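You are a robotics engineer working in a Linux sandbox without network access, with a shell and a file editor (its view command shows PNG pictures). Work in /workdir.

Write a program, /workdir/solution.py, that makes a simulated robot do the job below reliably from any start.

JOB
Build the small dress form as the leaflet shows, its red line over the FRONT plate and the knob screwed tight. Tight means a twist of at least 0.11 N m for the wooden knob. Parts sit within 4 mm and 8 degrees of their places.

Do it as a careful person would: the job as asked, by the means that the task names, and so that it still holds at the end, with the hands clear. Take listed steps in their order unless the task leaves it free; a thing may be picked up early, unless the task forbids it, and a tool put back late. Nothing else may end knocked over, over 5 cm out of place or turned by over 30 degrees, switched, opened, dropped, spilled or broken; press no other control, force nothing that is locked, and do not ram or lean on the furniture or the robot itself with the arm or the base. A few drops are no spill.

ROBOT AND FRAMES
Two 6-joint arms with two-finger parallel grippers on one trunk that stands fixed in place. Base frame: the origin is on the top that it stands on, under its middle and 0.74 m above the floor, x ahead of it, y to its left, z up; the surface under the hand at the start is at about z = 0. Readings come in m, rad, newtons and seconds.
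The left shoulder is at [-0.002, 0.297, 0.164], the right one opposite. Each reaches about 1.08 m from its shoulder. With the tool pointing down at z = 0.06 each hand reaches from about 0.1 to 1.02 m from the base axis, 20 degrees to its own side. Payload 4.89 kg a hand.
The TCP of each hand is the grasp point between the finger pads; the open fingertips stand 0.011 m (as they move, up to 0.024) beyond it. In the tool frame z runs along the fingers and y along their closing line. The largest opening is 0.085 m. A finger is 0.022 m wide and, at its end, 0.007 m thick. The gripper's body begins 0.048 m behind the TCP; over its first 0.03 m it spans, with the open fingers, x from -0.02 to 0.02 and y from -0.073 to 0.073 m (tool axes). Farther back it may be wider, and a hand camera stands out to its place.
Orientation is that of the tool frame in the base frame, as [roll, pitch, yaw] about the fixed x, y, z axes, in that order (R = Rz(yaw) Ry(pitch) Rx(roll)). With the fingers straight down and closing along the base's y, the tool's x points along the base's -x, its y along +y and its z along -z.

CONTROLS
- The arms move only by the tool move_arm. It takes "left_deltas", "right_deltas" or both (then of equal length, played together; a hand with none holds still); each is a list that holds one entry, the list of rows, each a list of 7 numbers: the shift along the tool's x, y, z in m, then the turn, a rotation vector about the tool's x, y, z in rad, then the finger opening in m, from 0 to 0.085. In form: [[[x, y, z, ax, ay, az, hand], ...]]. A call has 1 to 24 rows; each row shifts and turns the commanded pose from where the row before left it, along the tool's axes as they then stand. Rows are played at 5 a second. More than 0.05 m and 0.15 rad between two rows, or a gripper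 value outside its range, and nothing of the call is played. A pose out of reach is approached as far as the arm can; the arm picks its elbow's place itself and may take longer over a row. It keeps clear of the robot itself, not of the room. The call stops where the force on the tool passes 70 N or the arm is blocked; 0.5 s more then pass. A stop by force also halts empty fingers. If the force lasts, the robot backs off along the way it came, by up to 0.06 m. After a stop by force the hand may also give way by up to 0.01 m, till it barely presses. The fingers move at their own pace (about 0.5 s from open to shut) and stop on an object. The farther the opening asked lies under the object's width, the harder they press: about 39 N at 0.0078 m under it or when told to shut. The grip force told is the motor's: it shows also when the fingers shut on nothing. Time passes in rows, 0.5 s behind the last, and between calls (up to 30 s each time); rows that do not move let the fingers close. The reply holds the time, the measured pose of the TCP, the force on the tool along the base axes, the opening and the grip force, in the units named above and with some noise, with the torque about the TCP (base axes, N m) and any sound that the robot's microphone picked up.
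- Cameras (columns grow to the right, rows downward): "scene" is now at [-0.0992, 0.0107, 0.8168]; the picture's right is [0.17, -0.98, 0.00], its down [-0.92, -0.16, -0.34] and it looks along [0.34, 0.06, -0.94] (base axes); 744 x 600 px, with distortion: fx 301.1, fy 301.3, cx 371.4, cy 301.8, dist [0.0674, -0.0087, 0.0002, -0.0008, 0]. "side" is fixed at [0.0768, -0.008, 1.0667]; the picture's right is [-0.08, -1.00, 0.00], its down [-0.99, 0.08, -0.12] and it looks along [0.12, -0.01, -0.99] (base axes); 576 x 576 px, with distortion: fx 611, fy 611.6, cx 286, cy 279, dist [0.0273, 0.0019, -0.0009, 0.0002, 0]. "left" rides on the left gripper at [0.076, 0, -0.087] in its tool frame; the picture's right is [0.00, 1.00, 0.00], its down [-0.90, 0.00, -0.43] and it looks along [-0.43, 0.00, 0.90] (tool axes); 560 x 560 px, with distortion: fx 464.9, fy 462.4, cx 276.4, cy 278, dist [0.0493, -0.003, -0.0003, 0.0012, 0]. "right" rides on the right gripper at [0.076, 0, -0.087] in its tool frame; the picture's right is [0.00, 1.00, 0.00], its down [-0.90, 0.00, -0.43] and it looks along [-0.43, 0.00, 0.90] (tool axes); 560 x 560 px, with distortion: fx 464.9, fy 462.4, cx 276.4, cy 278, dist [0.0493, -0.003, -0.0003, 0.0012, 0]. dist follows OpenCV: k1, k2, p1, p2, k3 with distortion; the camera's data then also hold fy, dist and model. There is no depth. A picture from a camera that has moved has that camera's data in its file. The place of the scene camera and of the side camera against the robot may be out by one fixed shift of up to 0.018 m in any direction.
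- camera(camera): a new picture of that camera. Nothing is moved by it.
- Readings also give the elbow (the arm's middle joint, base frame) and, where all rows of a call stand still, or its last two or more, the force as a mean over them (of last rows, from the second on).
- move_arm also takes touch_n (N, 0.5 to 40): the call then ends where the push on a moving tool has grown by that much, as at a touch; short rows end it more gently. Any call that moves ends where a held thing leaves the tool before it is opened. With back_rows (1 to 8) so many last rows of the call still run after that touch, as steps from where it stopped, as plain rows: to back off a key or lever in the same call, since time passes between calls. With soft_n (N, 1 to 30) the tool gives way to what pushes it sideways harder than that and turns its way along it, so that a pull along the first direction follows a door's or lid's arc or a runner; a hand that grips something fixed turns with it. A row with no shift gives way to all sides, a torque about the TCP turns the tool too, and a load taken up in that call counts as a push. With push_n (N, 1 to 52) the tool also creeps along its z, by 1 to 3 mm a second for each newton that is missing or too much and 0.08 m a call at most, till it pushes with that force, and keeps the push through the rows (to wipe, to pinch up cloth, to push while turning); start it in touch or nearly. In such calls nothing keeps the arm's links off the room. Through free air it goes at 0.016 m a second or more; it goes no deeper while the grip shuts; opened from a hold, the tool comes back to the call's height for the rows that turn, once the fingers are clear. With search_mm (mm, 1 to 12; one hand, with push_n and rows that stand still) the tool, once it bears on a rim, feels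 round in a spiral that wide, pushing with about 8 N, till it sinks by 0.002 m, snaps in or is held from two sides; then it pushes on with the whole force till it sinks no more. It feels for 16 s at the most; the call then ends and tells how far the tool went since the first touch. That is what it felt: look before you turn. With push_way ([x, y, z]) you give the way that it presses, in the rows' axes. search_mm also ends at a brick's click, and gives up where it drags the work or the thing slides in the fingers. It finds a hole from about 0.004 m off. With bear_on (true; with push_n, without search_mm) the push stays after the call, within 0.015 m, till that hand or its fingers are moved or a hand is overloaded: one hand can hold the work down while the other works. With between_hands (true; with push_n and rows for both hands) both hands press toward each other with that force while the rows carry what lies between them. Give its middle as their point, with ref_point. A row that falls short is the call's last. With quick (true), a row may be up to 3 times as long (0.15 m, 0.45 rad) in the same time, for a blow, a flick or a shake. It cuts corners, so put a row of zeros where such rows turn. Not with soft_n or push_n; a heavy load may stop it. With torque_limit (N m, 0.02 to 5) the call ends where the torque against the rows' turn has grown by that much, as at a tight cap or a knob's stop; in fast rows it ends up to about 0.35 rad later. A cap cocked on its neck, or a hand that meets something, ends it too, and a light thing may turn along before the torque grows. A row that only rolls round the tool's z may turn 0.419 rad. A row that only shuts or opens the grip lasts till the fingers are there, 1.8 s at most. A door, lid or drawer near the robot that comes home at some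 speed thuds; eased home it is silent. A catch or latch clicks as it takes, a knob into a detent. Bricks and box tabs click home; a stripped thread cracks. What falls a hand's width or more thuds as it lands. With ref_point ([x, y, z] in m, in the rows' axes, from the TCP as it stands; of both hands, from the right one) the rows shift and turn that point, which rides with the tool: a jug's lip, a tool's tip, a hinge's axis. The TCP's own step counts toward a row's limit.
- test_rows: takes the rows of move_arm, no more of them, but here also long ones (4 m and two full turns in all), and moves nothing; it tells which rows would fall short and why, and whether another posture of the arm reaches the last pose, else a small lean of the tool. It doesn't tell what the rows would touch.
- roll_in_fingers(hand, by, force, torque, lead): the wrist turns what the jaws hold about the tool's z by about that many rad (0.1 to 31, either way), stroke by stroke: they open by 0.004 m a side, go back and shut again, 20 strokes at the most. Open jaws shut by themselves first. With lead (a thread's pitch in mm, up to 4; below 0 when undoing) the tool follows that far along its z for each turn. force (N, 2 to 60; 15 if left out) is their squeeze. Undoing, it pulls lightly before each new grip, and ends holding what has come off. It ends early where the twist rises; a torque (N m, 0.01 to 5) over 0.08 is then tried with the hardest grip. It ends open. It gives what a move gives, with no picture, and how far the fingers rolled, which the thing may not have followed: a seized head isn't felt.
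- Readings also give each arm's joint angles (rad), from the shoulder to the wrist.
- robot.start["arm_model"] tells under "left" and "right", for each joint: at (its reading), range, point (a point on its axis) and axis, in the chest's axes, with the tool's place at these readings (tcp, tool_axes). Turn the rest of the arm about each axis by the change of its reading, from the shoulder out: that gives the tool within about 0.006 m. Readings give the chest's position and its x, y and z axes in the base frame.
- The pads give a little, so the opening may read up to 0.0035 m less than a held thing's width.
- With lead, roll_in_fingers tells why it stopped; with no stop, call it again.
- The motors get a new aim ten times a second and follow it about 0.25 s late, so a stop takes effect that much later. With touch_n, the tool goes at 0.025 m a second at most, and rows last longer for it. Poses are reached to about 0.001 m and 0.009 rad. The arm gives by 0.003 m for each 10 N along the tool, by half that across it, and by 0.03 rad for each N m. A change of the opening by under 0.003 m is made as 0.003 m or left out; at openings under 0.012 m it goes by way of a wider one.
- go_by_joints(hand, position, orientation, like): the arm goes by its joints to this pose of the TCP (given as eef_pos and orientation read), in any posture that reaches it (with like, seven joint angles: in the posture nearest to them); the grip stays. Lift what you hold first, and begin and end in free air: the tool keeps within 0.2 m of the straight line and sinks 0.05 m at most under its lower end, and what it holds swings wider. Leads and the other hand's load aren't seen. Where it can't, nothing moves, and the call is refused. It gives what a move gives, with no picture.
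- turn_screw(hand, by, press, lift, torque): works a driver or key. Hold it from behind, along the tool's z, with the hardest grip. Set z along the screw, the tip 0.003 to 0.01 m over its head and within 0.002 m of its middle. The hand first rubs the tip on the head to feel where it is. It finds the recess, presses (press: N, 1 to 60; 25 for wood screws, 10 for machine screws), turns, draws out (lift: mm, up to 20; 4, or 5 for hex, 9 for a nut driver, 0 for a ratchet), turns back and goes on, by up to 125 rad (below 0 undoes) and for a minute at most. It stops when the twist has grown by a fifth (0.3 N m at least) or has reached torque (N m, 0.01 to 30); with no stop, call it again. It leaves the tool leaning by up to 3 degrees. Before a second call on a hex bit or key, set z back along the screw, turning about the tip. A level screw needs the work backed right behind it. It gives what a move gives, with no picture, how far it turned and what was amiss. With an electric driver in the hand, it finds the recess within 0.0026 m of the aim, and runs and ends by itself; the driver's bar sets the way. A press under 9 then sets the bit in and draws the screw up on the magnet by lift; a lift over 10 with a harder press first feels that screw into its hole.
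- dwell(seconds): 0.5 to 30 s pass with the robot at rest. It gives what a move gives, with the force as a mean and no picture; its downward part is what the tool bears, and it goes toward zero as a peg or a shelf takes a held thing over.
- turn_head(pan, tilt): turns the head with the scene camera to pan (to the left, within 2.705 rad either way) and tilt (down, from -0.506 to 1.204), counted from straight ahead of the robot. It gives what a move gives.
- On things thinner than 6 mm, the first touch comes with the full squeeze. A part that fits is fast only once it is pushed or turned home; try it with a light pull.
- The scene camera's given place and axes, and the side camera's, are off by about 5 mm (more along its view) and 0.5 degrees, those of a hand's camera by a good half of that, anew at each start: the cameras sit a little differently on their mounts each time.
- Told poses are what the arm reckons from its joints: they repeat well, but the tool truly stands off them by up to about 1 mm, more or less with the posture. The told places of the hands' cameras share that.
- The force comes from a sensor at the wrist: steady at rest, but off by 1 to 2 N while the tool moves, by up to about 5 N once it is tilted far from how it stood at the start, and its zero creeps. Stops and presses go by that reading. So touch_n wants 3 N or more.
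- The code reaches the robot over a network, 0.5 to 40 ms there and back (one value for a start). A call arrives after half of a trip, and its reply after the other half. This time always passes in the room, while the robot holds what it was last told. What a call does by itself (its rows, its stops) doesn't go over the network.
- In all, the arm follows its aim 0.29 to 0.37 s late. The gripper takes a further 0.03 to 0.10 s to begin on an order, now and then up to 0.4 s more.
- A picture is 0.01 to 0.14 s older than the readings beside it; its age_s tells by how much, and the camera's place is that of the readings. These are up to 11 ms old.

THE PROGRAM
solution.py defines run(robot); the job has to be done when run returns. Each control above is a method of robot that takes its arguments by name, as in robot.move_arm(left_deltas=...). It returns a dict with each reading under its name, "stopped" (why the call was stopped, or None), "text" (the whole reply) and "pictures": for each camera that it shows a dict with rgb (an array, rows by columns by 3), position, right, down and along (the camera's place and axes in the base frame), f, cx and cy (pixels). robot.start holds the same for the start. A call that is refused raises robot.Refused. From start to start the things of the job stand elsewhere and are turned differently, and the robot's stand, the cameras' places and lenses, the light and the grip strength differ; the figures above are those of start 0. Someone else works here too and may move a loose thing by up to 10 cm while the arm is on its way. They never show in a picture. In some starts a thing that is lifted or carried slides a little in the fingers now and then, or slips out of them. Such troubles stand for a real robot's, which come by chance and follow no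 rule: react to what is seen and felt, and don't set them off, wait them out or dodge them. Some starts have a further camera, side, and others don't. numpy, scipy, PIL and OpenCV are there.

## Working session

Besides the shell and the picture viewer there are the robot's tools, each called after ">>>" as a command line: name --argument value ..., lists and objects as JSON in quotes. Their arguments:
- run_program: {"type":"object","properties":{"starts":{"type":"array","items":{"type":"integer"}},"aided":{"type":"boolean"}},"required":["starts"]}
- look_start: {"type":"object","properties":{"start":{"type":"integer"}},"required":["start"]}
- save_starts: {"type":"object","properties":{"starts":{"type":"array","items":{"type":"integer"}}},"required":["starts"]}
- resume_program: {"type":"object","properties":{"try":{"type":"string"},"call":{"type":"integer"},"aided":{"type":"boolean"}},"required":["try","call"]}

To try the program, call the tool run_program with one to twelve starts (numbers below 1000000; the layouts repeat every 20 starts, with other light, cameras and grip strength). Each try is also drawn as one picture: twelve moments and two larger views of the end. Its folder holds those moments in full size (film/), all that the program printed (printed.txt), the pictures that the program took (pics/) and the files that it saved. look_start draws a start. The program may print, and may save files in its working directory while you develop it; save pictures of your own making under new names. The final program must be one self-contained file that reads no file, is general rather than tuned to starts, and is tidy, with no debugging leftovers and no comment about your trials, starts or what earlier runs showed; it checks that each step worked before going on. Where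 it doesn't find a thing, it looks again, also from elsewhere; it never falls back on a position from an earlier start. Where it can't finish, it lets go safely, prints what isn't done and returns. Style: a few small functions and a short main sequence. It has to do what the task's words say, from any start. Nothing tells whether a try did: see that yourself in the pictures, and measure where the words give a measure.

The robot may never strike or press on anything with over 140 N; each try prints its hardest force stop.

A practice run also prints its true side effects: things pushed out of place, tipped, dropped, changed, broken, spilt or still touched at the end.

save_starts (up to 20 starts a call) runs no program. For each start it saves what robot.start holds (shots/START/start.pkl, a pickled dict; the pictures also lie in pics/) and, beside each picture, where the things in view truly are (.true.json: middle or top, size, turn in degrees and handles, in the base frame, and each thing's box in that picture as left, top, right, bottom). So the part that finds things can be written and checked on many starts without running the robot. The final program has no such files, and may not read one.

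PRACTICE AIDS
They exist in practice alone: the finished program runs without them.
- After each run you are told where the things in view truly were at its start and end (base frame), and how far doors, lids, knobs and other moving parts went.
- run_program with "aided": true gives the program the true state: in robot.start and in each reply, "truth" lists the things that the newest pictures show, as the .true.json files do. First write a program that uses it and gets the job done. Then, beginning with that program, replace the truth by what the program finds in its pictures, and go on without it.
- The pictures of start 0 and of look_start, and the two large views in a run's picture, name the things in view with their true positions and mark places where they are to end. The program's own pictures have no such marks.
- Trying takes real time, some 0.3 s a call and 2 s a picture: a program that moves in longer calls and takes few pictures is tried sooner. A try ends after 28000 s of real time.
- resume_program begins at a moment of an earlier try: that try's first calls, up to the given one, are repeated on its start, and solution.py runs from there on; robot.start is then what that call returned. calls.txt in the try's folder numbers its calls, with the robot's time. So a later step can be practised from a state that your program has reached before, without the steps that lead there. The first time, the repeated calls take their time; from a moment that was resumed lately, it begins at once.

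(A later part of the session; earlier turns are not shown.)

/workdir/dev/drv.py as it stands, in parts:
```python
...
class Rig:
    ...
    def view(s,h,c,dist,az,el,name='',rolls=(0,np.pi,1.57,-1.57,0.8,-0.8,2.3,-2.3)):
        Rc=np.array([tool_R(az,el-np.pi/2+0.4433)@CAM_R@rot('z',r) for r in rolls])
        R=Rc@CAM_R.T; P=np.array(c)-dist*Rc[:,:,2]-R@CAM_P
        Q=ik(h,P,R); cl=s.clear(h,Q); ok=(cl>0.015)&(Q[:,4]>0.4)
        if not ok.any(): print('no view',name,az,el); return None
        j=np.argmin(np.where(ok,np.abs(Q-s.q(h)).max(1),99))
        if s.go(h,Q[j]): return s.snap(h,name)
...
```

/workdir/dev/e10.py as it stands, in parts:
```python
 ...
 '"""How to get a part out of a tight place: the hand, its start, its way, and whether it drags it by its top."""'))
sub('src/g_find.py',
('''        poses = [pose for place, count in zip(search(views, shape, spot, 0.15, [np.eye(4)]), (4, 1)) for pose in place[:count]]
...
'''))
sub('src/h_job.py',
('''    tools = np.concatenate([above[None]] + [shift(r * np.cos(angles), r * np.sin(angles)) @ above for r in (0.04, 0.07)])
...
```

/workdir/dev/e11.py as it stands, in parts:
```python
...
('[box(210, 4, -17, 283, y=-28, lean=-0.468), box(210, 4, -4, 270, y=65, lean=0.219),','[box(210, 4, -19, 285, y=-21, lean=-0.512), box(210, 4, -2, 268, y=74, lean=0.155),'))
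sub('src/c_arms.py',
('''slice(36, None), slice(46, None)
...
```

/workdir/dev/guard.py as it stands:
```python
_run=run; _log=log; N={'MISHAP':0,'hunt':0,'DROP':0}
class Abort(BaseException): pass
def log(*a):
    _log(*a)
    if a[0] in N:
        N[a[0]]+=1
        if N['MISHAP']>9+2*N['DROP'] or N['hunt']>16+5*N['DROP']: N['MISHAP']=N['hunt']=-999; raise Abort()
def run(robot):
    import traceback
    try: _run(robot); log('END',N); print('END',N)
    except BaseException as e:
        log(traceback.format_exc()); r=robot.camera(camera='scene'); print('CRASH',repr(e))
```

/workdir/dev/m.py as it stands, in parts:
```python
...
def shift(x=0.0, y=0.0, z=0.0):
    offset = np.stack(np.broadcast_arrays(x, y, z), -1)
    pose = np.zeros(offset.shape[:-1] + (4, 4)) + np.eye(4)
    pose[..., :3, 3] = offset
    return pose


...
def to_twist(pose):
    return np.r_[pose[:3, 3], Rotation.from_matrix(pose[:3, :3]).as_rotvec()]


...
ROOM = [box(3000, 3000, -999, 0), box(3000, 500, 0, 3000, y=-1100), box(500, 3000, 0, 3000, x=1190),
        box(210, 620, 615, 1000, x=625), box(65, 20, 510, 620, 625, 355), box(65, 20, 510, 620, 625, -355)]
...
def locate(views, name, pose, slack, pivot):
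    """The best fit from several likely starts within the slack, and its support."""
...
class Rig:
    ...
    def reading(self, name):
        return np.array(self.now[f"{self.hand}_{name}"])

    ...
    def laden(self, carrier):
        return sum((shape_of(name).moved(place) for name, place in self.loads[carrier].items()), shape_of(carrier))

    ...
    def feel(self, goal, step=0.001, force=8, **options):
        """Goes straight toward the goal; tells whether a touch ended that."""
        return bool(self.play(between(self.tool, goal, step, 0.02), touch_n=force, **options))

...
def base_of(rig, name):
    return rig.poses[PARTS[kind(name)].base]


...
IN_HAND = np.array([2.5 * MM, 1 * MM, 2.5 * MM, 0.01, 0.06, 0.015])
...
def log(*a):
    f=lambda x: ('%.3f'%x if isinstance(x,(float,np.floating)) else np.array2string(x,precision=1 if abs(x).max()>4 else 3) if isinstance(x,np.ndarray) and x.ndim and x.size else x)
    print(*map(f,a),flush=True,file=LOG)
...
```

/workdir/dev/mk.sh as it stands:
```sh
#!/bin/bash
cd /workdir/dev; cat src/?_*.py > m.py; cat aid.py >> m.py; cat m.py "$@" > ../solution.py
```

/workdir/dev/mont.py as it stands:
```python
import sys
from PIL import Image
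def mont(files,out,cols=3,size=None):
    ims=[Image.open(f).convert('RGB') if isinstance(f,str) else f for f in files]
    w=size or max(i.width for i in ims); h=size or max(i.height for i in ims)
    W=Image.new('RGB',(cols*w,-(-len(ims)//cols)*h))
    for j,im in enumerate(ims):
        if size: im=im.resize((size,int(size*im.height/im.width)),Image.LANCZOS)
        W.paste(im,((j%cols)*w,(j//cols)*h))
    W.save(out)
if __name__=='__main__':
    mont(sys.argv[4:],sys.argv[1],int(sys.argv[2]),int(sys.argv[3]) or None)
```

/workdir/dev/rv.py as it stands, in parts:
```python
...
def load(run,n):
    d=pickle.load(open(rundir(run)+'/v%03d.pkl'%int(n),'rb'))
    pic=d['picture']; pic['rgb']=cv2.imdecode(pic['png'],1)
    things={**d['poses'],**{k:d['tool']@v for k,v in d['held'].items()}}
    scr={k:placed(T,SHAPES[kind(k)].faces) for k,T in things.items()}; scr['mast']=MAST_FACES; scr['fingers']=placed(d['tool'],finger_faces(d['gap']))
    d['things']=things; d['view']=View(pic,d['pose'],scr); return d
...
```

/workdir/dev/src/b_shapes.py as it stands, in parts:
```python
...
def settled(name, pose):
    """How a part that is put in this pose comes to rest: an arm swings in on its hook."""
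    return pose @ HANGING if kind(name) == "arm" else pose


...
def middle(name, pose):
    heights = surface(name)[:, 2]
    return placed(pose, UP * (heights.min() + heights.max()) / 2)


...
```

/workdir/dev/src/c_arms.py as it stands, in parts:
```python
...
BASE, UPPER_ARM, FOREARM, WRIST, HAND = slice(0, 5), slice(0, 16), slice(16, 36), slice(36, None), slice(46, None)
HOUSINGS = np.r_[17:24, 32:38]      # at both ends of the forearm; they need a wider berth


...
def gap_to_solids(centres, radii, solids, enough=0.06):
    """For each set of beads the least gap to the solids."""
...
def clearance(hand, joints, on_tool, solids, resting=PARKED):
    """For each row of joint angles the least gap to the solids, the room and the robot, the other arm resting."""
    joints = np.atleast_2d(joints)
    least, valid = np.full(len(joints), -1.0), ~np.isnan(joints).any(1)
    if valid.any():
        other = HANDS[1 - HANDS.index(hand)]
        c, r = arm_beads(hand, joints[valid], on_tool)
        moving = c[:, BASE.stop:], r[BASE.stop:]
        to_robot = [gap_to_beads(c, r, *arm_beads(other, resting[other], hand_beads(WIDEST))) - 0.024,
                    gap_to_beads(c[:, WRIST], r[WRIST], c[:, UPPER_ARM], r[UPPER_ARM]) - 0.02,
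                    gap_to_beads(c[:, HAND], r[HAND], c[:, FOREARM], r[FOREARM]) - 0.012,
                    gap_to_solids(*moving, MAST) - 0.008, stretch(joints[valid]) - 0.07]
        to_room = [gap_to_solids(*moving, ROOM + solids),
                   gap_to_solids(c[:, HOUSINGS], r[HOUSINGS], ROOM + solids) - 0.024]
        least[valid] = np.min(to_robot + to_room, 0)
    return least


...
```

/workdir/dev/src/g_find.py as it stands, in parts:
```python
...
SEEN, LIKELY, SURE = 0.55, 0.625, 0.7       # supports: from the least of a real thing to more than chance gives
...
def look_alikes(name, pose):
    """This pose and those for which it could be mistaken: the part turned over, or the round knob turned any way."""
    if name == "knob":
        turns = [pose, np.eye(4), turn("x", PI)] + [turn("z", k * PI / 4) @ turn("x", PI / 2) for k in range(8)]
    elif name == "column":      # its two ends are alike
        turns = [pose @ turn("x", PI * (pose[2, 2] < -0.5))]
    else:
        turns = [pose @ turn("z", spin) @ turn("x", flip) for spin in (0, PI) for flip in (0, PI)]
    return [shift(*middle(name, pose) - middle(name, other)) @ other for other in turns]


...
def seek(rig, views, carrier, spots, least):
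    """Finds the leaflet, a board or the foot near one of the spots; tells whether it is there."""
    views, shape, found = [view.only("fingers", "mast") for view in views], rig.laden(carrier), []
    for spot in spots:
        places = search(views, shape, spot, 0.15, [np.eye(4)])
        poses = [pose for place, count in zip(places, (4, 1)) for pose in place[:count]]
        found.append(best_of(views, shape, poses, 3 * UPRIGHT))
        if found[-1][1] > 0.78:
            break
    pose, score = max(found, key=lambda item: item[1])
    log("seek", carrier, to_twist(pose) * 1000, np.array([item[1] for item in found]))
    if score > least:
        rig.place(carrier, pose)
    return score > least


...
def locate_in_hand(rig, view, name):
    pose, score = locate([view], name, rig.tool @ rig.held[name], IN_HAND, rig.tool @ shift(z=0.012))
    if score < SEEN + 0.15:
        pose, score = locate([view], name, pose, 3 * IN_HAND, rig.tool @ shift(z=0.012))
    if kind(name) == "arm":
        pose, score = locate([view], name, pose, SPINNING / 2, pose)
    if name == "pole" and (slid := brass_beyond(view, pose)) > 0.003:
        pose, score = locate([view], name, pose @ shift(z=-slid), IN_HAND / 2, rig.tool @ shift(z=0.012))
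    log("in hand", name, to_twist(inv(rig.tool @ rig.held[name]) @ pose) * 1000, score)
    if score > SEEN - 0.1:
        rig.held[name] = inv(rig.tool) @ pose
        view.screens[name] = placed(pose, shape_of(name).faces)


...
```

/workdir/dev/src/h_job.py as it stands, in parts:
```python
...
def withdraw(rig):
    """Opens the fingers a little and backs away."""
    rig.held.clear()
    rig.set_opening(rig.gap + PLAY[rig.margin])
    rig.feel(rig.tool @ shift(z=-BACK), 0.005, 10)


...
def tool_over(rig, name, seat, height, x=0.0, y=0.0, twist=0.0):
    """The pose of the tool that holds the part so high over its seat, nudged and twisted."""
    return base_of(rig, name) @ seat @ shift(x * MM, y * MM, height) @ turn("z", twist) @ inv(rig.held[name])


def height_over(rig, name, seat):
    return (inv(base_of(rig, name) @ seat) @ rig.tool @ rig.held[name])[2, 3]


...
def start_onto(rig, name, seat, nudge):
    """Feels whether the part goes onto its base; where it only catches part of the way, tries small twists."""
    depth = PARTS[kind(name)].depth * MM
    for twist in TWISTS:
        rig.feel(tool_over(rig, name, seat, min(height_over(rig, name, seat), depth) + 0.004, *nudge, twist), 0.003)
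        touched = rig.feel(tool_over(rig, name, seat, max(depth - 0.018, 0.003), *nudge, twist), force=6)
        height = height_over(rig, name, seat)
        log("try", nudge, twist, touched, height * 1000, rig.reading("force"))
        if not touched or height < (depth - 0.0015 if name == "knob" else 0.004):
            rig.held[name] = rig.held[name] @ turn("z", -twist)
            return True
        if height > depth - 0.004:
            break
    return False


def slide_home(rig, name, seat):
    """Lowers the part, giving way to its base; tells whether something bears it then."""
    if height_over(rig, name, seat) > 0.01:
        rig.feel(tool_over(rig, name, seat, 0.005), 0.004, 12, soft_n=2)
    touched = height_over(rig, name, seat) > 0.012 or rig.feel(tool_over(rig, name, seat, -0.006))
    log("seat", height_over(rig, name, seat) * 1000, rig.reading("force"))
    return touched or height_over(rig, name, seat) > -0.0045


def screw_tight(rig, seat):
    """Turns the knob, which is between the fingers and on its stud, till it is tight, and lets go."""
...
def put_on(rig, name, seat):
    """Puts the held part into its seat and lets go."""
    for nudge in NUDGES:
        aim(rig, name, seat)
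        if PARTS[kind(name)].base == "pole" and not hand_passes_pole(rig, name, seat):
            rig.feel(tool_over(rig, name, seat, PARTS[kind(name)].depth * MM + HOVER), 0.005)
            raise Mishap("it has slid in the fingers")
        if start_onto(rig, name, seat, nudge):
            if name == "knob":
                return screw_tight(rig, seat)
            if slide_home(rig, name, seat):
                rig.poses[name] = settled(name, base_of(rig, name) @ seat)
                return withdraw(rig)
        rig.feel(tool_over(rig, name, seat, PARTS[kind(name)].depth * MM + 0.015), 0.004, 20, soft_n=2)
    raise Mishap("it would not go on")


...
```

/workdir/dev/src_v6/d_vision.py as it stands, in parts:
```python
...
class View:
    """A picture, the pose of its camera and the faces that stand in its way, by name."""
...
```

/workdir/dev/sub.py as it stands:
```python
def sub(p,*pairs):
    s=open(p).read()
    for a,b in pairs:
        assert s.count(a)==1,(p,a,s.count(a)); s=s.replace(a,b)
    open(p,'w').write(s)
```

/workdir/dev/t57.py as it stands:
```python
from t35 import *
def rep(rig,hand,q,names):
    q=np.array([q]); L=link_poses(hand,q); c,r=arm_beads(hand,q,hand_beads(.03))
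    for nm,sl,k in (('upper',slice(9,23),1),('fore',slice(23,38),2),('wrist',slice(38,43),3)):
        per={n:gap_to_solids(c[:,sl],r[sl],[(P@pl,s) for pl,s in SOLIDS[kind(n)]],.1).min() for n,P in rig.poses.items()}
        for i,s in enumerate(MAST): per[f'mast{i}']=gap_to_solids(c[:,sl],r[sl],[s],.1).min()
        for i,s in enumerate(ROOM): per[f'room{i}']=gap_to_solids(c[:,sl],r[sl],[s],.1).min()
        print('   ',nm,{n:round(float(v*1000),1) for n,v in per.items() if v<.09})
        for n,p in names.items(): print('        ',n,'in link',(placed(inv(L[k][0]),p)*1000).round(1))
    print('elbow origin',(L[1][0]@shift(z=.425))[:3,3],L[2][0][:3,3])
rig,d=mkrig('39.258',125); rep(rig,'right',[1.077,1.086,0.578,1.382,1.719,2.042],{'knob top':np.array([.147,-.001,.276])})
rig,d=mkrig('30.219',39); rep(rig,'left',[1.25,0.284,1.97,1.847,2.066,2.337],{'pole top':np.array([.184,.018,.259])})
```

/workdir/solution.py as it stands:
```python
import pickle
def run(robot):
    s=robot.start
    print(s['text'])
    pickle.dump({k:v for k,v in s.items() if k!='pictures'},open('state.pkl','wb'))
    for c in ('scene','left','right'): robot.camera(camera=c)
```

```bash
cd /workdir/dev; grep -n -B8 -A4 "MISHAP" ../runs/039_start258/log.txt | cut -c1-200 | head -120; python t57.py
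```

```text
400-gap 0.020 24.9 [ 0.8 -0.2  0.9]
401-lifted second arm 0.020 0.800
402-lifted second arm 0.020 0.900
403-snap 101 991.400
404-in hand second arm [ 0.8 -0.1 -0.9  8.  -7.8 19.8] 0.815
405-snap 102 991.400
406-peep [153 151 143 118 157 183 262 175 181 173 125  46 148 178 272 158 183] [0 0 1 1 1 1 0 0 0 1 1 1 1 1 1 0 0]
407-travel left [ 1.187 -0.25   1.926  1.685  1.569  2.787] [0.009 0.022] 4
408:MISHAP it slipped out of the fingers
409-travel left [1.145 0.24  1.635 1.859 1.372 1.492] [0.036 0.036] 2
410-snap 103 1005.000
411-travel left [ 1.128  0.103  1.825  1.966  1.545 -0.616] [0.036 0.017] 3
412-snap 104 1012.900
--
427-snap 108 1096.200
428-relocate second arm [ 0.877  0.862 -0.979 -0.675  0.611 -0.02 ] 0.848 True
429-gap 0.020 25.4 [-2.3  2.2  0. ]
430-lifted second arm 0.020 0.300
431-lifted second arm 0.020 0.600
432-snap 109 1107.800
433-in hand second arm [ -0.8   2.4   1.5 -44.  -10.2 -11.5] 0.814
434-travel right [ 1.059  0.957  0.831  1.742  1.782 -1.433] [0.023 0.036] None
435:MISHAP there is no free way for the arm
436-travel right [ 1.074  0.883  1.038  2.125  1.641 -2.893] [0.023 0.036] None
437:MISHAP there is no free way for the arm
438-travel right [-0.109  0.095  2.187  1.769  1.85  -1.684] [0.023 0.019] 17
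439-snap 110 1141.100
440-in hand second arm [  0.    0.4   0.2 -21.1  -6.9  27.5] 0.894
441-stopped: stopped in row 12 (right hand): the force on the tool changed by as much as was asked; the commanded pose now lies on the row's line, as far along as the tool got
--
463-snap 116 1250.700
464-relocate second arm [ 0.085 -0.062 -0.101  0.19   1.48  -0.144] 0.894 True
465-gap 0.018 25.5 [1.8 0.  1.6]
466-lifted second arm 0.018 0.600
467-lifted second arm 0.018 0.100
468-snap 117 1262.400
469-in hand second arm [  0.1   0.6  -0.  -11.   -2.8 -24.5] 0.741
470-travel right [ 1.102  0.845  1.083  2.021  1.334 -1.271] [0.017 0.032] 5
471:MISHAP it slipped out of the fingers
472-travel right [ 0.73   0.706  0.963  1.712  1.557 -0.317] [0.036 0.03 ] 2
473-snap 118 1276.900
474-travel right [0.718 0.908 0.589 1.537 1.376 1.769] [0.031 0.033] 2
475-snap 119 1281.400
--
514-snap 129 1412.000
515-relocate second arm [-0.243 -0.057 -0.169 -0.272  0.984  0.076] 0.900 True
516-gap 0.017 23.6 [-1.3  1.7  0. ]
517-lifted second arm 0.017 0.600
518-lifted second arm 0.017 0.000
519-snap 130 1423.800
520-in hand second arm [ -0.6  -2.7   1.8  47.7 -14.6  -3.8] 0.845
521-travel right [ 0.983  0.498  1.593  1.883  1.611 -0.193] [0.032 0.036] 3
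522:MISHAP it slipped out of the fingers
523-travel right [ 0.983  0.304  1.508  1.629  1.65  -0.406] [0.036 0.036] 2
524-snap 131 1435.600
525-travel right [ 0.895  0.354  1.489  1.805  1.547 -2.596] [0.036 0.036] 2
526-snap 132 1440.400
--
539-plan second arm 0 0
540-plan second arm 10 297
541-take second arm right [ -12.9   -8.7  -20.  -613.9 1482.2  613.9] 0.027
542-travel right [ 0.957  0.477  1.715  2.234  1.549 -0.204] [0.027 0.025] 2
543-snap 136 1501.800
544-relocate second arm [ 0.083 -0.121 -0.597  0.72   0.697 -0.051] 0.778 True
545-gap 0.026 25.4 [1.  0.9 1. ]
546-lifted second arm 0.026 0.400
547:MISHAP it slipped out of the fingers
548-travel right [ 0.937  0.381  1.837  2.258  1.551 -0.459] [0.036 0.031] 2
549-snap 137 1519.500
550-travel right [0.975 0.406 1.789 2.206 1.615 1.324] [0.018 0.033] 2
551-snap 138 1523.700
--
554-inspect second arm [  303.6   204.3    12.  -1282.5 -1316.9 -1791.7] 0.874 True
555-plan second arm 1 0
556-plan second arm 1 10
557-take second arm right [   20.6     5.5    -7.7  2590.8   341.1 -1495.8] 0.021
558-travel right [ 1.076  0.841  1.02   1.406  1.744 -0.043] [0.035 0.036] 2
559-snap 140 1547.500
560-relocate second arm [-0.074  0.011  0.505 -0.694 -0.165 -0.03 ] 0.923 True
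561-gap 0.028 25.7 [1.2 0.2 0.7]
562:MISHAP the fingers missed it
563-travel right [ 0.953  0.407  1.792  2.218  1.53  -1.141] [0.036 0.036] 2
564-snap 141 1562.400
565-travel right [ 0.97   0.446  1.713  2.115  1.559 -2.87 ] [0.036 0.035] 2
566-snap 142 1566.300
--
592-seat -6.978 [0.8 2.3 2.3]
593-snap 149 1628.500
594-peep [ 74 117  47  39  92 159 194 236 191 182  69  22  97 210 196 358 236] [0 0 1 0 0 0 0 0 0 1 1 0 0 0 0 0 0]
595-travel right [1.189 0.546 1.221 0.919 1.917 2.863] [-0.003  0.026] 2
596-SOUND heard thud
597-snap 150 1630.300
598-in hand second arm [ -1.2  -0.4   2.   -0.4  -4.7 -31.9] 0.718
599-base bust [ -0.4   2.6  -0.5 -14.5  -5.  -26.8] 0.420
600:MISHAP the bust is not where it was
601-travel right [ 0.115 -0.283  2.599  2.228  2.026 -0.144] [0.024 0.03 ] 4
602-snap 151 1642.400
603-in hand second arm [ -2.1   3.4  -0.1 -21.9 -39.9  17.9] 0.721
604-stopped: stopped in row 10 (right hand): the force on the tool changed by as much as was asked; the commanded pose now lies on the row's line, as far along as the tool got
--
618-snap 156 1692.300
619-inspect second arm [  378.3  -337.2    28.3 -1713.4  -636.  -2198.6] 0.639 True
620-plan second arm 1 1
621-take second arm right [   9.5    2.5   -1.3 3055.   402.2 -402.2] 0.021
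622-travel right [ 0.134  0.575  1.739  1.233  1.908 -0.273] [0.018 0.004] 3
623-snap 157 1705.000
624-relocate second arm [-0.3 -0.5  1.5  8.6  1.3  1.8] 0.640 True
625-gap 0.010 1.9 [3.5 2.6 6.3]
626:MISHAP the fingers missed it
627-travel right [-0.093 -0.301  2.511  2.126  1.751 -1.133] [0.005 0.021] 3
628-snap 158 1719.900
629-travel right [-0.006 -0.454  2.685  2.381  1.82   1.023] [0.022 0.021] 3
630-snap 159 1724.700
--
634-plan second arm 1 0
635-plan second arm 1 5
636-take second arm right [   20.3    -5.4     1.  -2789.6   367.3  1155.5] 0.020
637-travel right [0.097 0.35  1.936 1.545 1.861 0.068] [0.025 0.008] 4
638-snap 161 1746.300
639-relocate second arm [ 0.135 -0.029 -2.206 -2.03  -0.004 -0.058] 0.754 True
    upper {'pole': 45.5, 'bust': 61.3, 'neck plate': 52.5, 'knob': 26.5, 'first arm': 75.0, 'mast3': 77.4}
         knob top in link [ 92.1 -16.  415.1]
    fore {'leaflet': 69.8, 'knob': 74.9}
         knob top in link [ 82.5 115.   42. ]
    wrist {}
         knob top in link [-328.3  -12.  -146.7]
elbow origin [ 0.117 -0.023  0.362] [ 0.232 -0.086  0.362]
    upper {}
         pole top in link [ 377.1 -128.9  209. ]
    fore {'pole': 22.5, 'mast3': 89.4}
         pole top in link [ 52.4   2.1 431.4]
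    wrist {'pole': 86.0, 'mast3': 50.8}
         pole top in link [  23.6 -124.9  -61.2]
elbow origin [-0.033  0.263  0.572] [0.091 0.305 0.572]
```

```bash
cd /workdir/dev; cp -r src src_v7; cat > e12.py <<'E'
from sub import sub
sub('src/c_arms.py',
('''HOUSINGS = np.r_[17:24, 32:38]      # at both ends of the forearm; they need a wider berth
''','''BERTHS = (slice(17, 24), 0.024), (slice(32, 38), 0.01)      # extra, for the housings at both ends of the forearm
'''),
('''        to_room = [gap_to_solids(*moving, ROOM + solids),
                   gap_to_solids(c[:, HOUSINGS], r[HOUSINGS], ROOM + solids) - 0.024]
        least[valid] = np.min(to_robot + to_room, 0)
''','''        to_housings = [gap_to_solids(c[:, span], r[span], solids) - berth for span, berth in BERTHS]
        least[valid] = np.min(to_robot + to_housings + [gap_to_solids(*moving, ROOM + solids)], 0)
'''))
E
python e12.py; ./mk.sh guard.py; (python tplan.py 0 1 2 3 4 5 7 8 9 > o1.txt & python tplan.py 10 11 12 13 14 15 16 17 18 19 > o2.txt; wait); cat o1.txt o2.txt > after.txt; python - <<'P'
a=[l.rsplit(' ',1)[0].split('|') for l in open('before.txt')]; b=[l.rsplit(' ',1)[0].split('|') for l in open('after.txt')]
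for x,y in zip(a,b):
    print(x[0].split()[0],[i for i in x if i not in y],'->',[i for i in y if i not in x])
P
```

```text
0 ['dish r348/-37', 'colu l78/-37', 'bust r3/-75* >0.28,-0.33L', 'neck r191/0'] -> ['dish l213/-37', 'colu l101/-37', 'bust r183/75* >0.28,-0.33L', 'neck l78/-12']
1 [] -> []
2 ['dish l213/-45'] -> ['dish r348/-37']
3 [] -> []
4 [] -> []
5 ['neck r82/0'] -> ['neck l82/-12']
7 ['dish r348/-37', 'hip l284/15 >0.32,0.32', 'hip l251/-36'] -> ['dish l213/-37', 'hip l284/15 >0.37,0.38', 'hip l289/-36']
8 ['colu l97/-30* >0.36,0.27', 'colu l211/-37'] -> ['colu l97/-30* >0.38,0.27', 'colu l206/-37']
9 ['hip l271/15 >0.34,0.39', 'hip r45/-36'] -> ['hip l271/15 >0.44,0.34', 'hip l289/-36']
10 ['wais r272/-36 >0.34,-0.40', 'wais r98/30'] -> ['wais r272/-45 >0.41,0.31', 'wais l152/-36']
11 ['hip l268/0 >0.41,0.30', 'hip l208/-31', 'neck r191/0'] -> ['hip l268/15 >0.32,0.32', 'hip l251/-31', 'neck r213/-12']
12 [] -> []
13 [] -> []
14 [] -> []
15 [] -> []
16 ['hip l291/0 >0.41,0.30', 'hip l208/-36'] -> ['hip l291/15 >0.32,0.32', 'hip l251/-36']
17 [] -> []
18 [] -> []
19 ['dish r213/-37', 'hip r259/-22 >0.33,0.28', 'hip l266/-36'] -> ['dish r146/-37', 'hip r259/-22 >0.34,0.36', 'hip l261/-36']
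```

```bash
cd /workdir/dev; cat src/d_vision.py; sed -n 575,600p ../runs/039_start258/log.txt | cut -c1-200
```

```text
# ----------------------------------------------------------------------------------------------------------- seeing

class View:
    """A picture, the pose of its camera and the faces that stand in its way, by name."""

    def __init__(self, picture, pose, screens):
        self.picture, self.pose, self.screens = picture, pose, screens
        self.image = picture["rgb"].astype(np.float32)

    def project(self, points):
        lens = self.picture
        x, y, z = np.moveaxis((points - self.pose[:3, 3]) @ self.pose[:3, :3], -1, 0)
        x, y = x / np.maximum(z, 1e-3), y / np.maximum(z, 1e-3)
        k1, k2, p1, p2 = lens["dist"][:4]
        r2 = np.minimum(x * x + y * y, 4)
        k = 1 + k1 * r2 + k2 * r2 * r2
        return np.stack([lens["cx"] + lens["f"] * (x * k + 2 * p1 * x * y + p2 * (r2 + 2 * x * x)),
                         lens["cy"] + lens["fy"] * (y * k + 2 * p2 * x * y + p1 * (r2 + 2 * y * y))], -1)

    def shows(self, pixels):
        return ((pixels > 4) & (pixels < np.array(self.image.shape[1::-1]) - 5)).all(-1)

    def eye_in(self, pose):
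        return placed(inv(pose), self.pose[:3, 3])

    def only(self, *names):
        """The same view with none but the named screens."""
        return View(self.picture, self.pose, {name: self.screens[name] for name in names})

    def across(self, points, directions):
        """The pixels of points on edges, and the directions across these edges in the picture."""
        pixels = self.project(points)
        return pixels, unit(self.project(points + 1e-4 * directions) - pixels)[:, ::-1] * [-1, 1]


def finger_faces(gap):
    tip, y = tip_reach(gap) / MM, gap / 2 / MM
    boxes = [(13, 6, tip - 40, tip + 2, y + 4.5), (20, 18, -80, tip - 33, y + 16), (10, 5, tip - 40, tip - 8, y + 12)]
    return np.concatenate([block(*size, y=side * middle).faces for *size, middle in boxes for side in (-1, 1)])


def is_hidden(points, eye, faces):
    rays, corners = points - eye, faces - eye
    normals = np.cross(corners[:, 1] - corners[:, 0], corners[:, 2] - corners[:, 0])
    levels = (normals * corners[:, 0]).sum(1)
    sides = np.cross(corners, np.roll(corners, -1, 1))
    middle = rays.mean(0)
    near = (levels < 0) & (sides @ middle < norm(sides, axis=2) * norm(rays - middle, axis=1).max()).all(1)
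    hit = (rays * (1 - 0.003 / norm(rays, axis=1, keepdims=True))) @ normals[near].T < levels[near]
    for side in range(3):
        hit &= rays @ sides[near, side].T <= 0
    return hit.any(1)


def in_sight(view, name, pose, points):
    """Which of these points on a thing, given in its frame, the view should show."""
    points, others = placed(pose, points), [faces for other, faces in view.screens.items() if other != name]
    seen = view.shows(view.project(points))
    if seen.any():
        screens = np.concatenate([placed(pose, shape_of(name).faces)] + others)
        seen[seen] = ~is_hidden(points[seen], view.pose[:3, 3], screens)
    return seen


def outline(view, name, pose, spacing=4.0):
    """Points on those edges of a thing that the view should show, and the edges' directions, in the thing's frame."""
    shape = shape_of(name)
    to_eye = unit(view.eye_in(pose) - shape.edges[:, :2].mean(1))
    facing = (shape.edges[:, 2:] * to_eye[:, None]).sum(2)
    ends = shape.edges[(facing.prod(1) < 0) | (shape.sharp & (facing.max(1) > 0.15)), :2]
    lengths = norm(np.diff(view.project(placed(pose, ends)), axis=1)[:, 0], axis=1)
    run = np.r_[0, np.cumsum(np.minimum(lengths, 1500))]
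    index, share = np.divmod(np.interp(np.arange(spacing / 2, run[-1], spacing), run, np.arange(len(run))), 1)
    start, end = ends[index.astype(int)].transpose(1, 0, 2)
    points = start + share[:, None] * (end - start)
    keep = in_sight(view, name, pose, points)
    return points[keep], unit(end - start)[keep]


def nearest_edges(view, pixels, across, reach):
    """How far across each pixel the nearest clear edge lies, and its strength from 0 to 1."""
    steps = np.arange(-reach - 1.5, reach + 1.6, 0.5)
    line = pixels[:, None] + steps[:, None] * across[:, None]
    colours = np.mean([cv2.remap(view.image, np.float32(line + across[:, None, ::-1] * [side, -side]), None,
                                 cv2.INTER_CUBIC, borderMode=cv2.BORDER_REPLICATE) for side in (-1.5, 0, 1.5)], 0)
    change = colours[:, 3:] + colours[:, 2:-1] - colours[:, 1:-2] - colours[:, :-3]
    size, contrast = norm(change, axis=2), norm(change / (colours[:, 2:-1] + colours[:, 1:-2] + 60), axis=2)
    before, here, after, offsets = size[:, :-2], size[:, 1:-1], size[:, 2:], steps[3:-2] - 0.25
    strength = np.minimum(contrast[:, 1:-1] / 0.15, 1) * (here >= before) * (here > after)
    best = np.argmax(strength * np.exp(-0.7 * (offsets / reach) ** 2), 1)
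    before, here, after, strength = (a[np.arange(len(best)), best] for a in (before, here, after, strength))
    return offsets[best] + 0.25 * np.clip((before - after) / (before - 2 * here + after - 1e-6), -1, 1), strength


def match_edges(view, name, pose, reach):
    """Outline points, the pixels of the edges found near them, the directions across and the strengths."""
    points, directions = outline(view, name, pose)
    if len(points) < 8:
        return np.zeros((0, 3)), np.zeros((0, 2)), np.zeros((0, 2)), np.zeros(0)
    pixels, across = view.across(placed(pose, points), directions @ pose[:3, :3].T)
    offsets, strength = nearest_edges(view, pixels, across, reach)
    return points, pixels + offsets[:, None] * across, across, strength


def support(views, name, pose):
    """The share of the thing's outline that lies on edges in the views."""
    strength = np.concatenate([match_edges(view, name, pose, 1.5)[3] for view in views])
    return strength.sum() / (len(strength) + 10)


def fit(views, name, pose, slack, pivot, start=np.zeros(6), reaches=(8, 5, 3, 2, 2), camera_slack=np.zeros(6)):
    """Moves a pose till the thing's outline lies on the edges in the views; gives it and the camera's correction.

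    The slack tells how far it is expected to shift along and turn about the axes of the pivot.
    """
    scale = np.r_[slack, camera_slack]
    freedoms = np.diag(scale)[scale > 0]

    def poses_at(x):
        twists = x @ freedoms
        return pivot @ from_twist(twists[:6]) @ inv(pivot) @ pose, from_twist(twists[6:])

    def as_told(x):
        thing, correction = poses_at(x)
        return [view.pose @ inv(view.pose @ correction) @ thing for view in views]

    def misses(x):
        return np.concatenate([((view.project(placed(thing, points)) - pixels) * across).sum(1)
                               for view, thing, (points, pixels, across, _) in zip(views, as_told(x), matches)])

    x = np.r_[start, np.zeros(6)][scale > 0]
    for reach in reaches:
        matches = [match_edges(view, name, thing, reach) for view, thing in zip(views, as_told(x))]
        trust = np.concatenate([match[3] for match in matches]) ** 2
        trust *= 100 * len(views) / (len(trust) + 100)
        miss, step = misses(x), 0 * x
        slopes = np.array([(misses(x + 0.01 * axis) - miss) / 0.01 for axis in np.eye(len(x))])
        for k in range(8):
            weights = trust / (1 + ((miss + step @ slopes) / (reach * max(0.25, 0.7 ** k))) ** 2)
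            step = -np.linalg.solve(slopes * weights @ slopes.T + np.eye(len(x)), slopes * weights @ miss + x)
        x = x + step
    return poses_at(x)


def edge_maps(view, tolerance):
    """For each of eight directions, how clear an edge lies within so many pixels."""
    image = cv2.GaussianBlur(view.image, (0, 0), 0.8 + tolerance / 6)
    gx, gy = (cv2.Sobel(image, cv2.CV_32F, *order) * (0.8 + tolerance / 6) / (image + 30) for order in ((1, 0), (0, 1)))
    change = [norm(gx * np.cos(k * PI / 8) + gy * np.sin(k * PI / 8), axis=2) for k in range(8)]
    disc = cv2.getStructuringElement(cv2.MORPH_ELLIPSE, (2 * int(tolerance * 0.7) + 1,) * 2)
    maps = [cv2.dilate(np.float32(np.clip((change[k] - 2 * change[k - 4]) / 0.3, 0, 1)), disc) for k in range(8)]
    maps = np.array([cv2.GaussianBlur(edges, (0, 0), tolerance / 2.5) for edges in maps])
    maps[:, [0, -1]] = maps[:, :, [0, -1]] = 0
    return maps - 0.4 * maps.mean(0)


def look_up(maps, directions, pixels):
    column, row = np.moveaxis(np.clip(pixels + 0.5, 0, np.array(maps.shape[:0:-1]) - 1).astype(int), -1, 0)
    return maps[directions, row, column]


def sketch(view, name, pose, count=90):
    """Some points of the outline in the thing's frame, and which of the eight directions runs across each."""
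    points, directions = outline(view, name, pose)
    chosen = np.unique(np.linspace(0, len(points), count, endpoint=False).astype(int))[:len(points)]
    across = view.across(placed(pose, points[chosen]), directions[chosen] @ pose[:3, :3].T)[1]
    return points[chosen], np.round(np.arctan2(across[:, 1], across[:, 0]) / (PI / 8)).astype(int) % 8


def locate(views, name, pose, slack, pivot):
    """The best fit from several likely starts within the slack, and its support."""
    starts = np.random.default_rng(0).normal(size=(3000, 6))
    variants = pivot @ from_twist(starts * slack) @ inv(pivot) @ pose
    scores = -0.005 * (starts ** 2).sum(1)
    for view in views:
        points, directions = sketch(view, name, pose)
        pixels = view.project(placed_in_each(variants, points))
        scores += look_up(edge_maps(view, 3), directions, pixels).sum(1) / (len(points) + 10) / len(views)
    fits = [fit(views, name, pose, slack, pivot, start)[0] for start in [0 * slack, *starts[np.argsort(-scores)[:4]]]]
    return max(((pose, support(views, name, pose)) for pose in fits), key=lambda found: found[1])


def search(views, name, spot, radius, rests):
    """Places, the best first, where a thing may stand in one of the rests near a spot: for each some rough poses."""
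    size = max(norm(placed(rest, surface(name))[:, :2], axis=1).max() for rest in rests)
    top = max(placed(rest, surface(name))[:, 2].max() for rest in rests)
    step = max(size / 20, 0.0025)
    margin, span = int(size / step) + 2, int(radius / step)
    z, y, x = np.mgrid[0:top / step + 2, -span - margin:span + margin + 1, -span - margin:span + margin + 1] * step
    volumes = []
    for view in views:
        maps = edge_maps(view, step * view.picture["f"] / norm(view.pose[:3, 3] - spot))
        volume = look_up(maps, slice(None), view.project(np.stack([x, y, z], -1) + spot))
        volumes.append(np.lib.stride_tricks.sliding_window_view(volume, (2 * span + 1,) * 2, (2, 3)))
    found = []
    for pose in [turn("z", yaw) @ rest for rest in rests for yaw in np.arange(0, 2 * PI, 2 * step / size)]:
        scores, total = 0, 10
        for view, volume in zip(views, volumes):
            points, directions = sketch(view.only(), name, shift(*spot) @ pose)
            i, j, k = np.round(placed(pose, points) / step).astype(int).T
            scores, total = scores + volume[directions, k, j + margin, i + margin].sum(0), total + len(points)
        for j, i in np.argwhere(scores == cv2.dilate(scores, np.ones((21, 21))))[:30]:
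            found.append((scores[j, i] / total, spot + step * np.array([i - span, j - span, 0]), pose))
    places = {}
    for _, point, pose in sorted(found, key=lambda item: -item[0]):
        key = next((key for key in places if abs(point - key).max() < 6 * step), tuple(point))
        places.setdefault(key, []).append((point, pose))
    return [[shift(*point) @ pose for point, pose in place[:16]] for place in places.values()]


def red_line(views, name, pose):
    """Up to 1 if the views show the red line where this pose has it, down to -1 if they show none there."""
    if name not in ("hip", "waist", "bust"):
        return 0
    middles = shape_of(name).edges[:, :2].mean(1)
    _, y, z = middles[(abs(middles[:, 0]) < 1e-4) & (middles[:, 1] < -0.0135)].T
    heights = np.linspace(0.002, z.max() - 0.002, 20)
    line, votes = np.c_[0 * heights, np.interp(heights, z, y) - 0.0005, heights], []
    for view in views:
        red, green = view.image[..., 0], view.image[..., 1]
        is_red = cv2.dilate(np.uint8(red - green > 0.3 * (red + green + 20)), np.ones((11, 11)))
        seen = in_sight(view, name, pose, line) & (unit(view.eye_in(pose) - line)[:, 1] < -0.3)
        votes += list(2.0 * look_up(is_red[None], 0, view.project(placed(pose, line[seen]))) - 1)
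    return sum(votes) / (len(votes) + 5)


def colours_at(view, points):
    return look_up(view.image.transpose(2, 0, 1), slice(None), view.project(points)) + 8


def has_its_colour(views, name, pose):
    """Whether the views show the part's stuff in this pose: yellow brass, dark wood or pale cloth."""
    faces, colours = shape_of(name).faces, []
    normals = np.cross(faces[:, 1] - faces[:, 0], faces[:, 2] - faces[:, 0])
    for view in views:
        areas = (normals @ view.eye_in(pose)).clip(0).cumsum()
        points = faces[np.searchsorted(areas, np.linspace(0, areas[-1], 150))].mean(1)
        colours.append(colours_at(view, placed(pose, points[in_sight(view, name, pose, points)])))
    red, green, blue = np.concatenate(colours, 1)
    brass, wood = blue < 0.66 * green, (green < 90) & (red > 1.17 * green)
    right = brass if name in ("pole", "dish", "neck plate") else wood if name in ("column", "knob") else ~brass & ~wood
    return right.sum() > 0.15 * len(right)


def brass_beyond(view, pose):
    """How far the pole's brass goes on below this pose; its long edges cannot tell that it has slid along them."""
    facing = view.eye_in(pose) * [1, 1, 0]
    line = placed(pose, 0.005 * facing / abs(facing).max() - np.arange(80)[:, None] * MM * UP)
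    _, green, blue = colours_at(view, line)
    return np.cumprod((blue < 0.48 * green) & view.shows(view.project(line))).sum() * MM

relocate second arm [-0.065 -0.18  -0.2    0.404 -0.002  0.014] 0.875 True
gap 0.018 25.7 [ 2.2 -0.4  2.1]
lifted second arm 0.018 0.600
lifted second arm 0.018 0.600
snap 145 1601.700
in hand second arm [ -0.5   1.2   3.    0.9 -36.7   9.4] 0.686
snap 146 1601.700
peep [ 84 147  64  43 105 181 225 246 217 188 104  21 119 234 300 382 251] [0 0 1 0 0 0 0 0 0 1 1 0 0 0 0 0 0]
travel right [1.181 0.527 1.197 0.942 1.888 2.838] [0.035 0.032] 2
snap 147 1609.500
in hand second arm [ 0.4 -1.7  1.2  3.9  2.3 -7.6] 0.817
base bust [ 0.2  0.2 -0.3 -3.   3.5  6.6] 0.790
travel right [1.286 0.499 1.298 1.013 1.825 2.909] [0.034 0.001] 2
snap 148 1614.100
in hand second arm [  1.3  -0.4  10.9 -20.  -83.7   1.9] 0.679
base bust [ 0.1  0.1 -0.5 -4.7  7.7  8.3] 0.788
try (0, 0) 0.000 False 3.385 [-1.3  4.7  3.8]
seat -6.978 [0.8 2.3 2.3]
snap 149 1628.500
peep [ 74 117  47  39  92 159 194 236 191 182  69  22  97 210 196 358 236] [0 0 1 0 0 0 0 0 0 1 1 0 0 0 0 0 0]
travel right [1.189 0.546 1.221 0.919 1.917 2.863] [-0.003  0.026] 2
SOUND heard thud
snap 150 1630.300
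in hand second arm [ -1.2  -0.4   2.   -0.4  -4.7 -31.9] 0.718
base bust [ -0.4   2.6  -0.5 -14.5  -5.  -26.8] 0.420
MISHAP the bust is not where it was
```

```bash
cd /workdir/dev; cat t35.py | head -30; cat rv.py; cat t56.py | head -40
```

```text
from rv import *
import m,types
m.log=lambda *a:print(*a)
def mkrig(run,n):
    d=load(run,n)
    now={f'{h}_joint angles':np.insert(PARKED[h],2,0) for h in HANDS}
    rig=Rig(types.SimpleNamespace(start=now)); rig.hand=d['hand']; rig.poses=dict(d['poses'])
    for n in d['done']:
        seat=seat_under(rig,n,rig.poses[n],0.02)
        rig.done[n]=shift(*seat[:3,3]) if n=='pole' else rig.done[PARTS[kind(n)].base]@settled(n,seat)
    return rig,d
if __name__=='__main__':
    rig,d=mkrig('26.140',144); name='second arm'; pose=rig.poses[name]; print(pose)
    tools,widths,costs=grips('arm'); h=is_handy(name,pose); print(len(tools),h.sum())
    for hand in HANDS:
        for i in np.nonzero(h)[0]:
            T=pose@tools[i]; st=[T@shift(z=-BACK),T,shift(z=LIFT)@T]; q=joints_for(hand,st)
            ot=np.r_[hand_beads(min(widths[i]+PLAY,WIDEST),.008),hand_beads(widths[i],.008)]
            if np.isnan(q).any(): continue
            g=clearance(hand,q,ot,rig.solids([name])); g0=clearance(hand,q,ot,[])
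            c,r=arm_beads(hand,q,ot); per={k:gap_to_solids(c,r,[(P@pl,s) for pl,s in SOLIDS[kind(k)]]).min() for k,P in rig.poses.items() if k!=name}
            k=min(per,key=per.get)
            if g.min()>-.005: print(hand,i,T[:3,2],(tools[i][2,3]*1000).round(),g*1000,g0*1000,k,round(per[k]*1000,1))
# rv.py RUN out cols size n[:name,name][@zoomname] ... : overlays of believed poses on saved views
import sys,glob,pickle
from m import *
from mont import *
def rundir(run):
    r,_,s=str(run).partition('.'); return glob.glob(f'../runs/{int(r):03d}_start{s or "*"}')[0]
def load(run,n):
    d=pickle.load(open(rundir(run)+'/v%03d.pkl'%int(n),'rb'))
    pic=d['picture']; pic['rgb']=cv2.imdecode(pic['png'],1)
    things={**d['poses'],**{k:d['tool']@v for k,v in d['held'].items()}}
    scr={k:placed(T,SHAPES[kind(k)].faces) for k,T in things.items()}; scr['mast']=MAST_FACES; scr['fingers']=placed(d['tool'],finger_faces(d['gap']))
    d['things']=things; d['view']=View(pic,d['pose'],scr); return d
def draw(v,things,size=560,centre=None,span=None,gamma=.75,step=3.0):
    if centre is None: c=np.array([280,280.]); w=560
    else: c=v.project(centre); w=v.picture['f']*span/((centre-v.pose[:3,3])@v.pose[:3,2])
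    k=size/w; M=np.array([[k,0,size/2-k*c[0]],[0,k,size/2-k*c[1]]])
    im=cv2.warpAffine(v.picture['rgb'],M,(size,size),flags=cv2.INTER_CUBIC); im=(255*(im/255.)**gamma).astype(np.uint8)
    for name,T in things.items():
        p,_=outline(v,name,T,max(step*2/k,1))
        for u in v.project(placed(T,p))@M[:,:2].T+M[:,2]: cv2.circle(im,tuple(map(int,np.round(u))),1,(0,255,255),-1) if size>700 else cv2.circle(im,tuple(map(int,np.round(u))),0,(0,255,255),-1)
    return Image.fromarray(im)
if __name__=='__main__':
    run,cols,size=sys.argv[1],int(sys.argv[2]),int(sys.argv[3]); ims=[]
    for a in sys.argv[4:]:
        a,_,z=a.partition('@'); n,_,names=a.partition(':'); d=load(run,n); th=d['things']
        sel=th if names=='*' else {k:T for k,T in th.items() if any(k.startswith(x) for x in names.split(',') if x)}
        c=s=None
        if z:
            z=z.split(','); k=[k for k in th if k.startswith(z[0])][0]; c=placed(th[k],np.array(list(map(float,z[2:5])) if len(z)>2 else [0,0,0.])*MM); s=float(z[1])*MM
        ims.append(draw(d['view'],sel,size,c,s))
    mont(ims,'../pics/a.png',cols)
from t35 import *
def show(rig,hand,lab,t):
    q=joints_for(hand,t,0.0); c,r=arm_beads(hand,q,hand_beads(.03)); print(lab,q[0])
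    for nm,sl in (('upper',slice(5,23)),('fore',slice(23,38)),('wrist',slice(38,43))):
        per={k:gap_to_solids(c[:,sl],r[sl],[(P@pl,s) for pl,s in SOLIDS[kind(k)]]).min() for k,P in rig.poses.items()}
        for i,s in enumerate(MAST): per[f'mast{i}']=gap_to_solids(c[:,sl],r[sl],[s]).min()
        for i,s in enumerate(ROOM): per[f'room{i}']=gap_to_solids(c[:,sl],r[sl],[s]).min()
        print('   ',nm,{k:round(float(v*1000),1) for k,v in per.items() if v<.06}, c[0,sl][-1])
rig,d=mkrig('30.219',39); T=d['tool']; print(T, rig.poses['leaflet'][:3,3])
for z in (0,.1,.2,.223): show(rig,'left',z,shift(z=-z)@T)
```

```bash
cd /workdir/dev; cat > t59.py <<'E'
from rv import *
import collections
from multiprocessing import Pool
cv2.setNumThreads(1)
# every in-hand view whose log score was low: first fit against wide fit
def job(a):
    run,n,name,line=a; d=load(run,n); v=d['view']; T=d['tool']
    if name not in d['held']: return None
    p0=T@d['held'][name]; piv=T@shift(z=.012)
    p1,s1=locate([v],name,p0,IN_HAND,piv)
    if s1>=0.7: return None
    p2,s2=locate([v],name,p1,3*IN_HAND,piv)
    np.set_printoptions(precision=1,suppress=True,linewidth=200)
    return f'{run} {n} {name:10s} first {to_twist(inv(p0)@p1)*1000} {s1:.2f} wide {to_twist(inv(p0)@p2)*1000} {s2:.2f}  gain {s2-s1:.2f}' if norm(middle(name,p1)-middle(name,p2))>.002 or norm(to_twist(inv(p1)@p2)[:3])>.002 else ''
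J=[]
for f in sorted(glob.glob('../runs/03[029]*/log.txt')):
    run=f.split('/')[2].replace('_start','.'); n=0
    for l in open(f):
        if l.startswith('snap'): n=int(l.split()[1])
        if l.startswith('in hand'):
            name=l[8:l.index(' [')]; s=float(l.split()[-1]); t=np.array(l.split('[')[1].split(']')[0].split(),float)
            if s<.72 or norm(t[:3])>6: J.append((run,n,name,l))
print(len(J))
with Pool(2) as p:
    R=p.map(job,J)
print(sum(r is not None for r in R)); print('\n'.join(r for r in R if r))
E
python t59.py
```

```text
29
14
030.211 47 hip        first [ -2.7  -0.7   1.7   3.  -34.7   1.3] 0.22 wide [-15.7  -0.5  -1.3   2.9 -25.6  -1.7] 0.72  gain 0.49
032.239 45 hip        first [ -3.8  -1.5  -5.3   2.7 116.3  -1. ] 0.56 wide [ -7.5  -1.3  -7.6   2.1 -49.2   9.7] 0.87  gain 0.32
039.258 145 second arm first [ 0.5  0.9  0.6 11.4 12.5  0.2] 0.67 wide [ -0.5   1.2   3.    0.9 -36.6   1.4] 0.68  gain 0.01
039.258 148 second arm first [ 1.4 -0.5  1.3  0.5 -5.2  0.8] 0.68 wide [  1.3  -0.4  10.9 -19.9 -83.7   2.2] 0.68  gain 0.00
```

```bash
cd /workdir/dev; cat > e13.py <<'E'
from sub import sub
sub('src/g_find.py',
('''    pose, score = locate([view], name, rig.tool @ rig.held[name], IN_HAND, rig.tool @ shift(z=0.012))
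    if score < SEEN + 0.15:
        pose, score = locate([view], name, pose, 3 * IN_HAND, rig.tool @ shift(z=0.012))
''','''    """Corrects the pose of the held part, which may have slid in the fingers."""
    pads = rig.tool @ shift(z=0.012)
    pose, score = locate([view], name, rig.tool @ rig.held[name], IN_HAND, pads)
    if score < SURE and (far := locate([view], name, pose, 3 * IN_HAND, pads))[1] > score + 0.08:
        pose, score = far
'''),
('pose @ shift(z=-slid), IN_HAND / 2, rig.tool @ shift(z=0.012))','pose @ shift(z=-slid), IN_HAND / 2, pads)'),
('''rig.laden(carrier), []
    for spot in spots:
''','''rig.laden(carrier), []
    if carrier == "leaflet":    # its printed lines must not be taken for its edges
        views = [view.smoothed() for view in views]
    for spot in spots:
'''))
sub('src/d_vision.py',
('''    def across(self, points, directions):
''','''    def smoothed(self):
        """The same view without its thin lines."""
        return View({**self.picture, "rgb": cv2.medianBlur(self.picture["rgb"], 9)}, self.pose, self.screens)

    def across(self, points, directions):
'''))
sub('src/h_job.py',
('if not touched or height < (depth - 0.0015 if name == "knob" else 0.004):','if not touched or height < 0.004:'),
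('rig.feel(tool_over(rig, name, seat, -0.006))','rig.feel(tool_over(rig, name, seat, -0.018))'),
('''    return touched or height_over(rig, name, seat) > -0.0045
''','''    return touched
'''),
('''        if start_onto(rig, name, seat, nudge):
            if name == "knob":
                return screw_tight(rig, seat)
            if slide_home(rig, name, seat):
                rig.poses[name] = settled(name, base_of(rig, name) @ seat)
                return withdraw(rig)
''','''        if name == "knob":
            rig.feel(tool_over(rig, name, seat, 0), force=6)
            log("knob at", height_over(rig, name, seat) * 1000, rig.reading("force"))
            return screw_tight(rig, seat)
        if start_onto(rig, name, seat, nudge) and slide_home(rig, name, seat):
            rig.poses[name] = settled(name, base_of(rig, name) @ seat)
            return withdraw(rig)
'''))
E
python e13.py; ./mk.sh guard.py; cat src/a_geometry.py; grep -h "^seat" ../runs/039*/log.txt | awk '{print $2}' | sort -n | awk '{a[NR]=$1} END{print a[1],a[2],a[3],a[4],a[5],a[int(NR/2)],a[NR-2],a[NR-1],a[NR]}'; time python t53.py med all | awk '{print}' > o1.txt; sort -k4 -n o1.txt | head -8; sort -k8 -n -r o1.txt | head -5; sort -k6 -n -r o1.txt | head -5; wc -l o1.txt
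```

```text
"""Builds the small dress form: pole, dish, column, hip, waist, bust, neck plate, knob and the two arms.

Every thing is found by fitting the outline of its shape to pictures from a hand camera. Poses are 4 x 4 matrices;
a thing's own frame has z up and its front toward -y. One hand works at a time while the other is parked.
"""
from dataclasses import dataclass
from functools import cache

import cv2
import numpy as np
from numpy.linalg import inv, norm
from scipy.spatial import cKDTree
from scipy.spatial.transform import Rotation

MM = 0.001
PI = np.pi
UP = np.array([0.0, 0.0, 1.0])


class Mishap(Exception):
    """A step did not go as planned."""


class Defeat(Exception):
    """The job can't be finished."""


# ------------------------------------------------------------------------------------------------------------ poses

def shift(x=0.0, y=0.0, z=0.0):
    offset = np.stack(np.broadcast_arrays(x, y, z), -1)
    pose = np.zeros(offset.shape[:-1] + (4, 4)) + np.eye(4)
    pose[..., :3, 3] = offset
    return pose


def turn(axis, angle):
    i, j = {"x": (1, 2), "y": (2, 0), "z": (0, 1)}[axis]
    pose = np.zeros(np.shape(angle) + (4, 4)) + np.eye(4)
    pose[..., i, i] = pose[..., j, j] = np.cos(angle)
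    pose[..., j, i], pose[..., i, j] = np.sin(angle), -np.sin(angle)
    return pose


def from_twist(twist):
    """The pose for a shift followed by a rotation vector."""
    pose = shift(*twist.T[:3])
    pose[..., :3, :3] = Rotation.from_rotvec(twist[..., 3:]).as_matrix()
    return pose


def to_twist(pose):
    return np.r_[pose[:3, 3], Rotation.from_matrix(pose[:3, :3]).as_rotvec()]


def between(start, end, step, angle=0.12):
    """Poses along the straight way from start to end, the end included."""
    twist = to_twist(inv(start) @ end)
    count = max(1, int(np.ceil(max(norm(twist[:3]) / step, norm(twist[3:]) / angle))))
    return [start @ from_twist(twist * (k + 1) / count) for k in range(count)]


def placed(pose, points):
    return points @ pose[:3, :3].T + pose[:3, 3]


def placed_in_each(poses, points):
    return points @ poses[:, :3, :3].transpose(0, 2, 1) + poses[:, None, :3, 3]


def unit(vectors):
    return vectors / (norm(vectors, axis=-1, keepdims=True) + 1e-12)


-6.978 -1.903 -1.791 -1.428 -1.252 neck 1.860 1.892 2.047
039_start260  med good 0.63 err  7.1 bad 0.28
025_start133  med good 0.65 err  7.6 bad 0.41
025_start121  med good 0.67 err  1.9 bad 0.31
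028_start160  med good 0.68 err  2.0 bad 0.21
025_start135  med good 0.69 err  5.1 bad 0.36
025_start140  med good 0.70 err  2.2 bad 0.33
032_start232  med good 0.70 err  4.9 bad 0.38
039_start253  med good 0.70 err  4.1 bad 0.38
028_start174  med good 0.95 err  2.2 bad 0.50
024_start103  med good 0.97 err  3.9 bad 0.49
024_start104  med good 0.80 err  5.1 bad 0.48
039_start256  med good 0.96 err  1.0 bad 0.47
030_start229  med good 0.96 err  1.9 bad 0.47
039_start252  med good 0.95 err  8.2 bad 0.41
024_start107  med good 0.89 err  8.2 bad 0.38
025_start133  med good 0.65 err  7.6 bad 0.41
039_start260  med good 0.63 err  7.1 bad 0.28
030_start215  med good 0.87 err  6.7 bad 0.41
70 o1.txt
real	4m19.245s
user	8m8.331s
sys	0m17.740s
```

```bash
cd /workdir/dev; ./mk.sh guard.py; python -c "import ast;ast.parse(open('../solution.py').read())"
```

```text
(no output)
```

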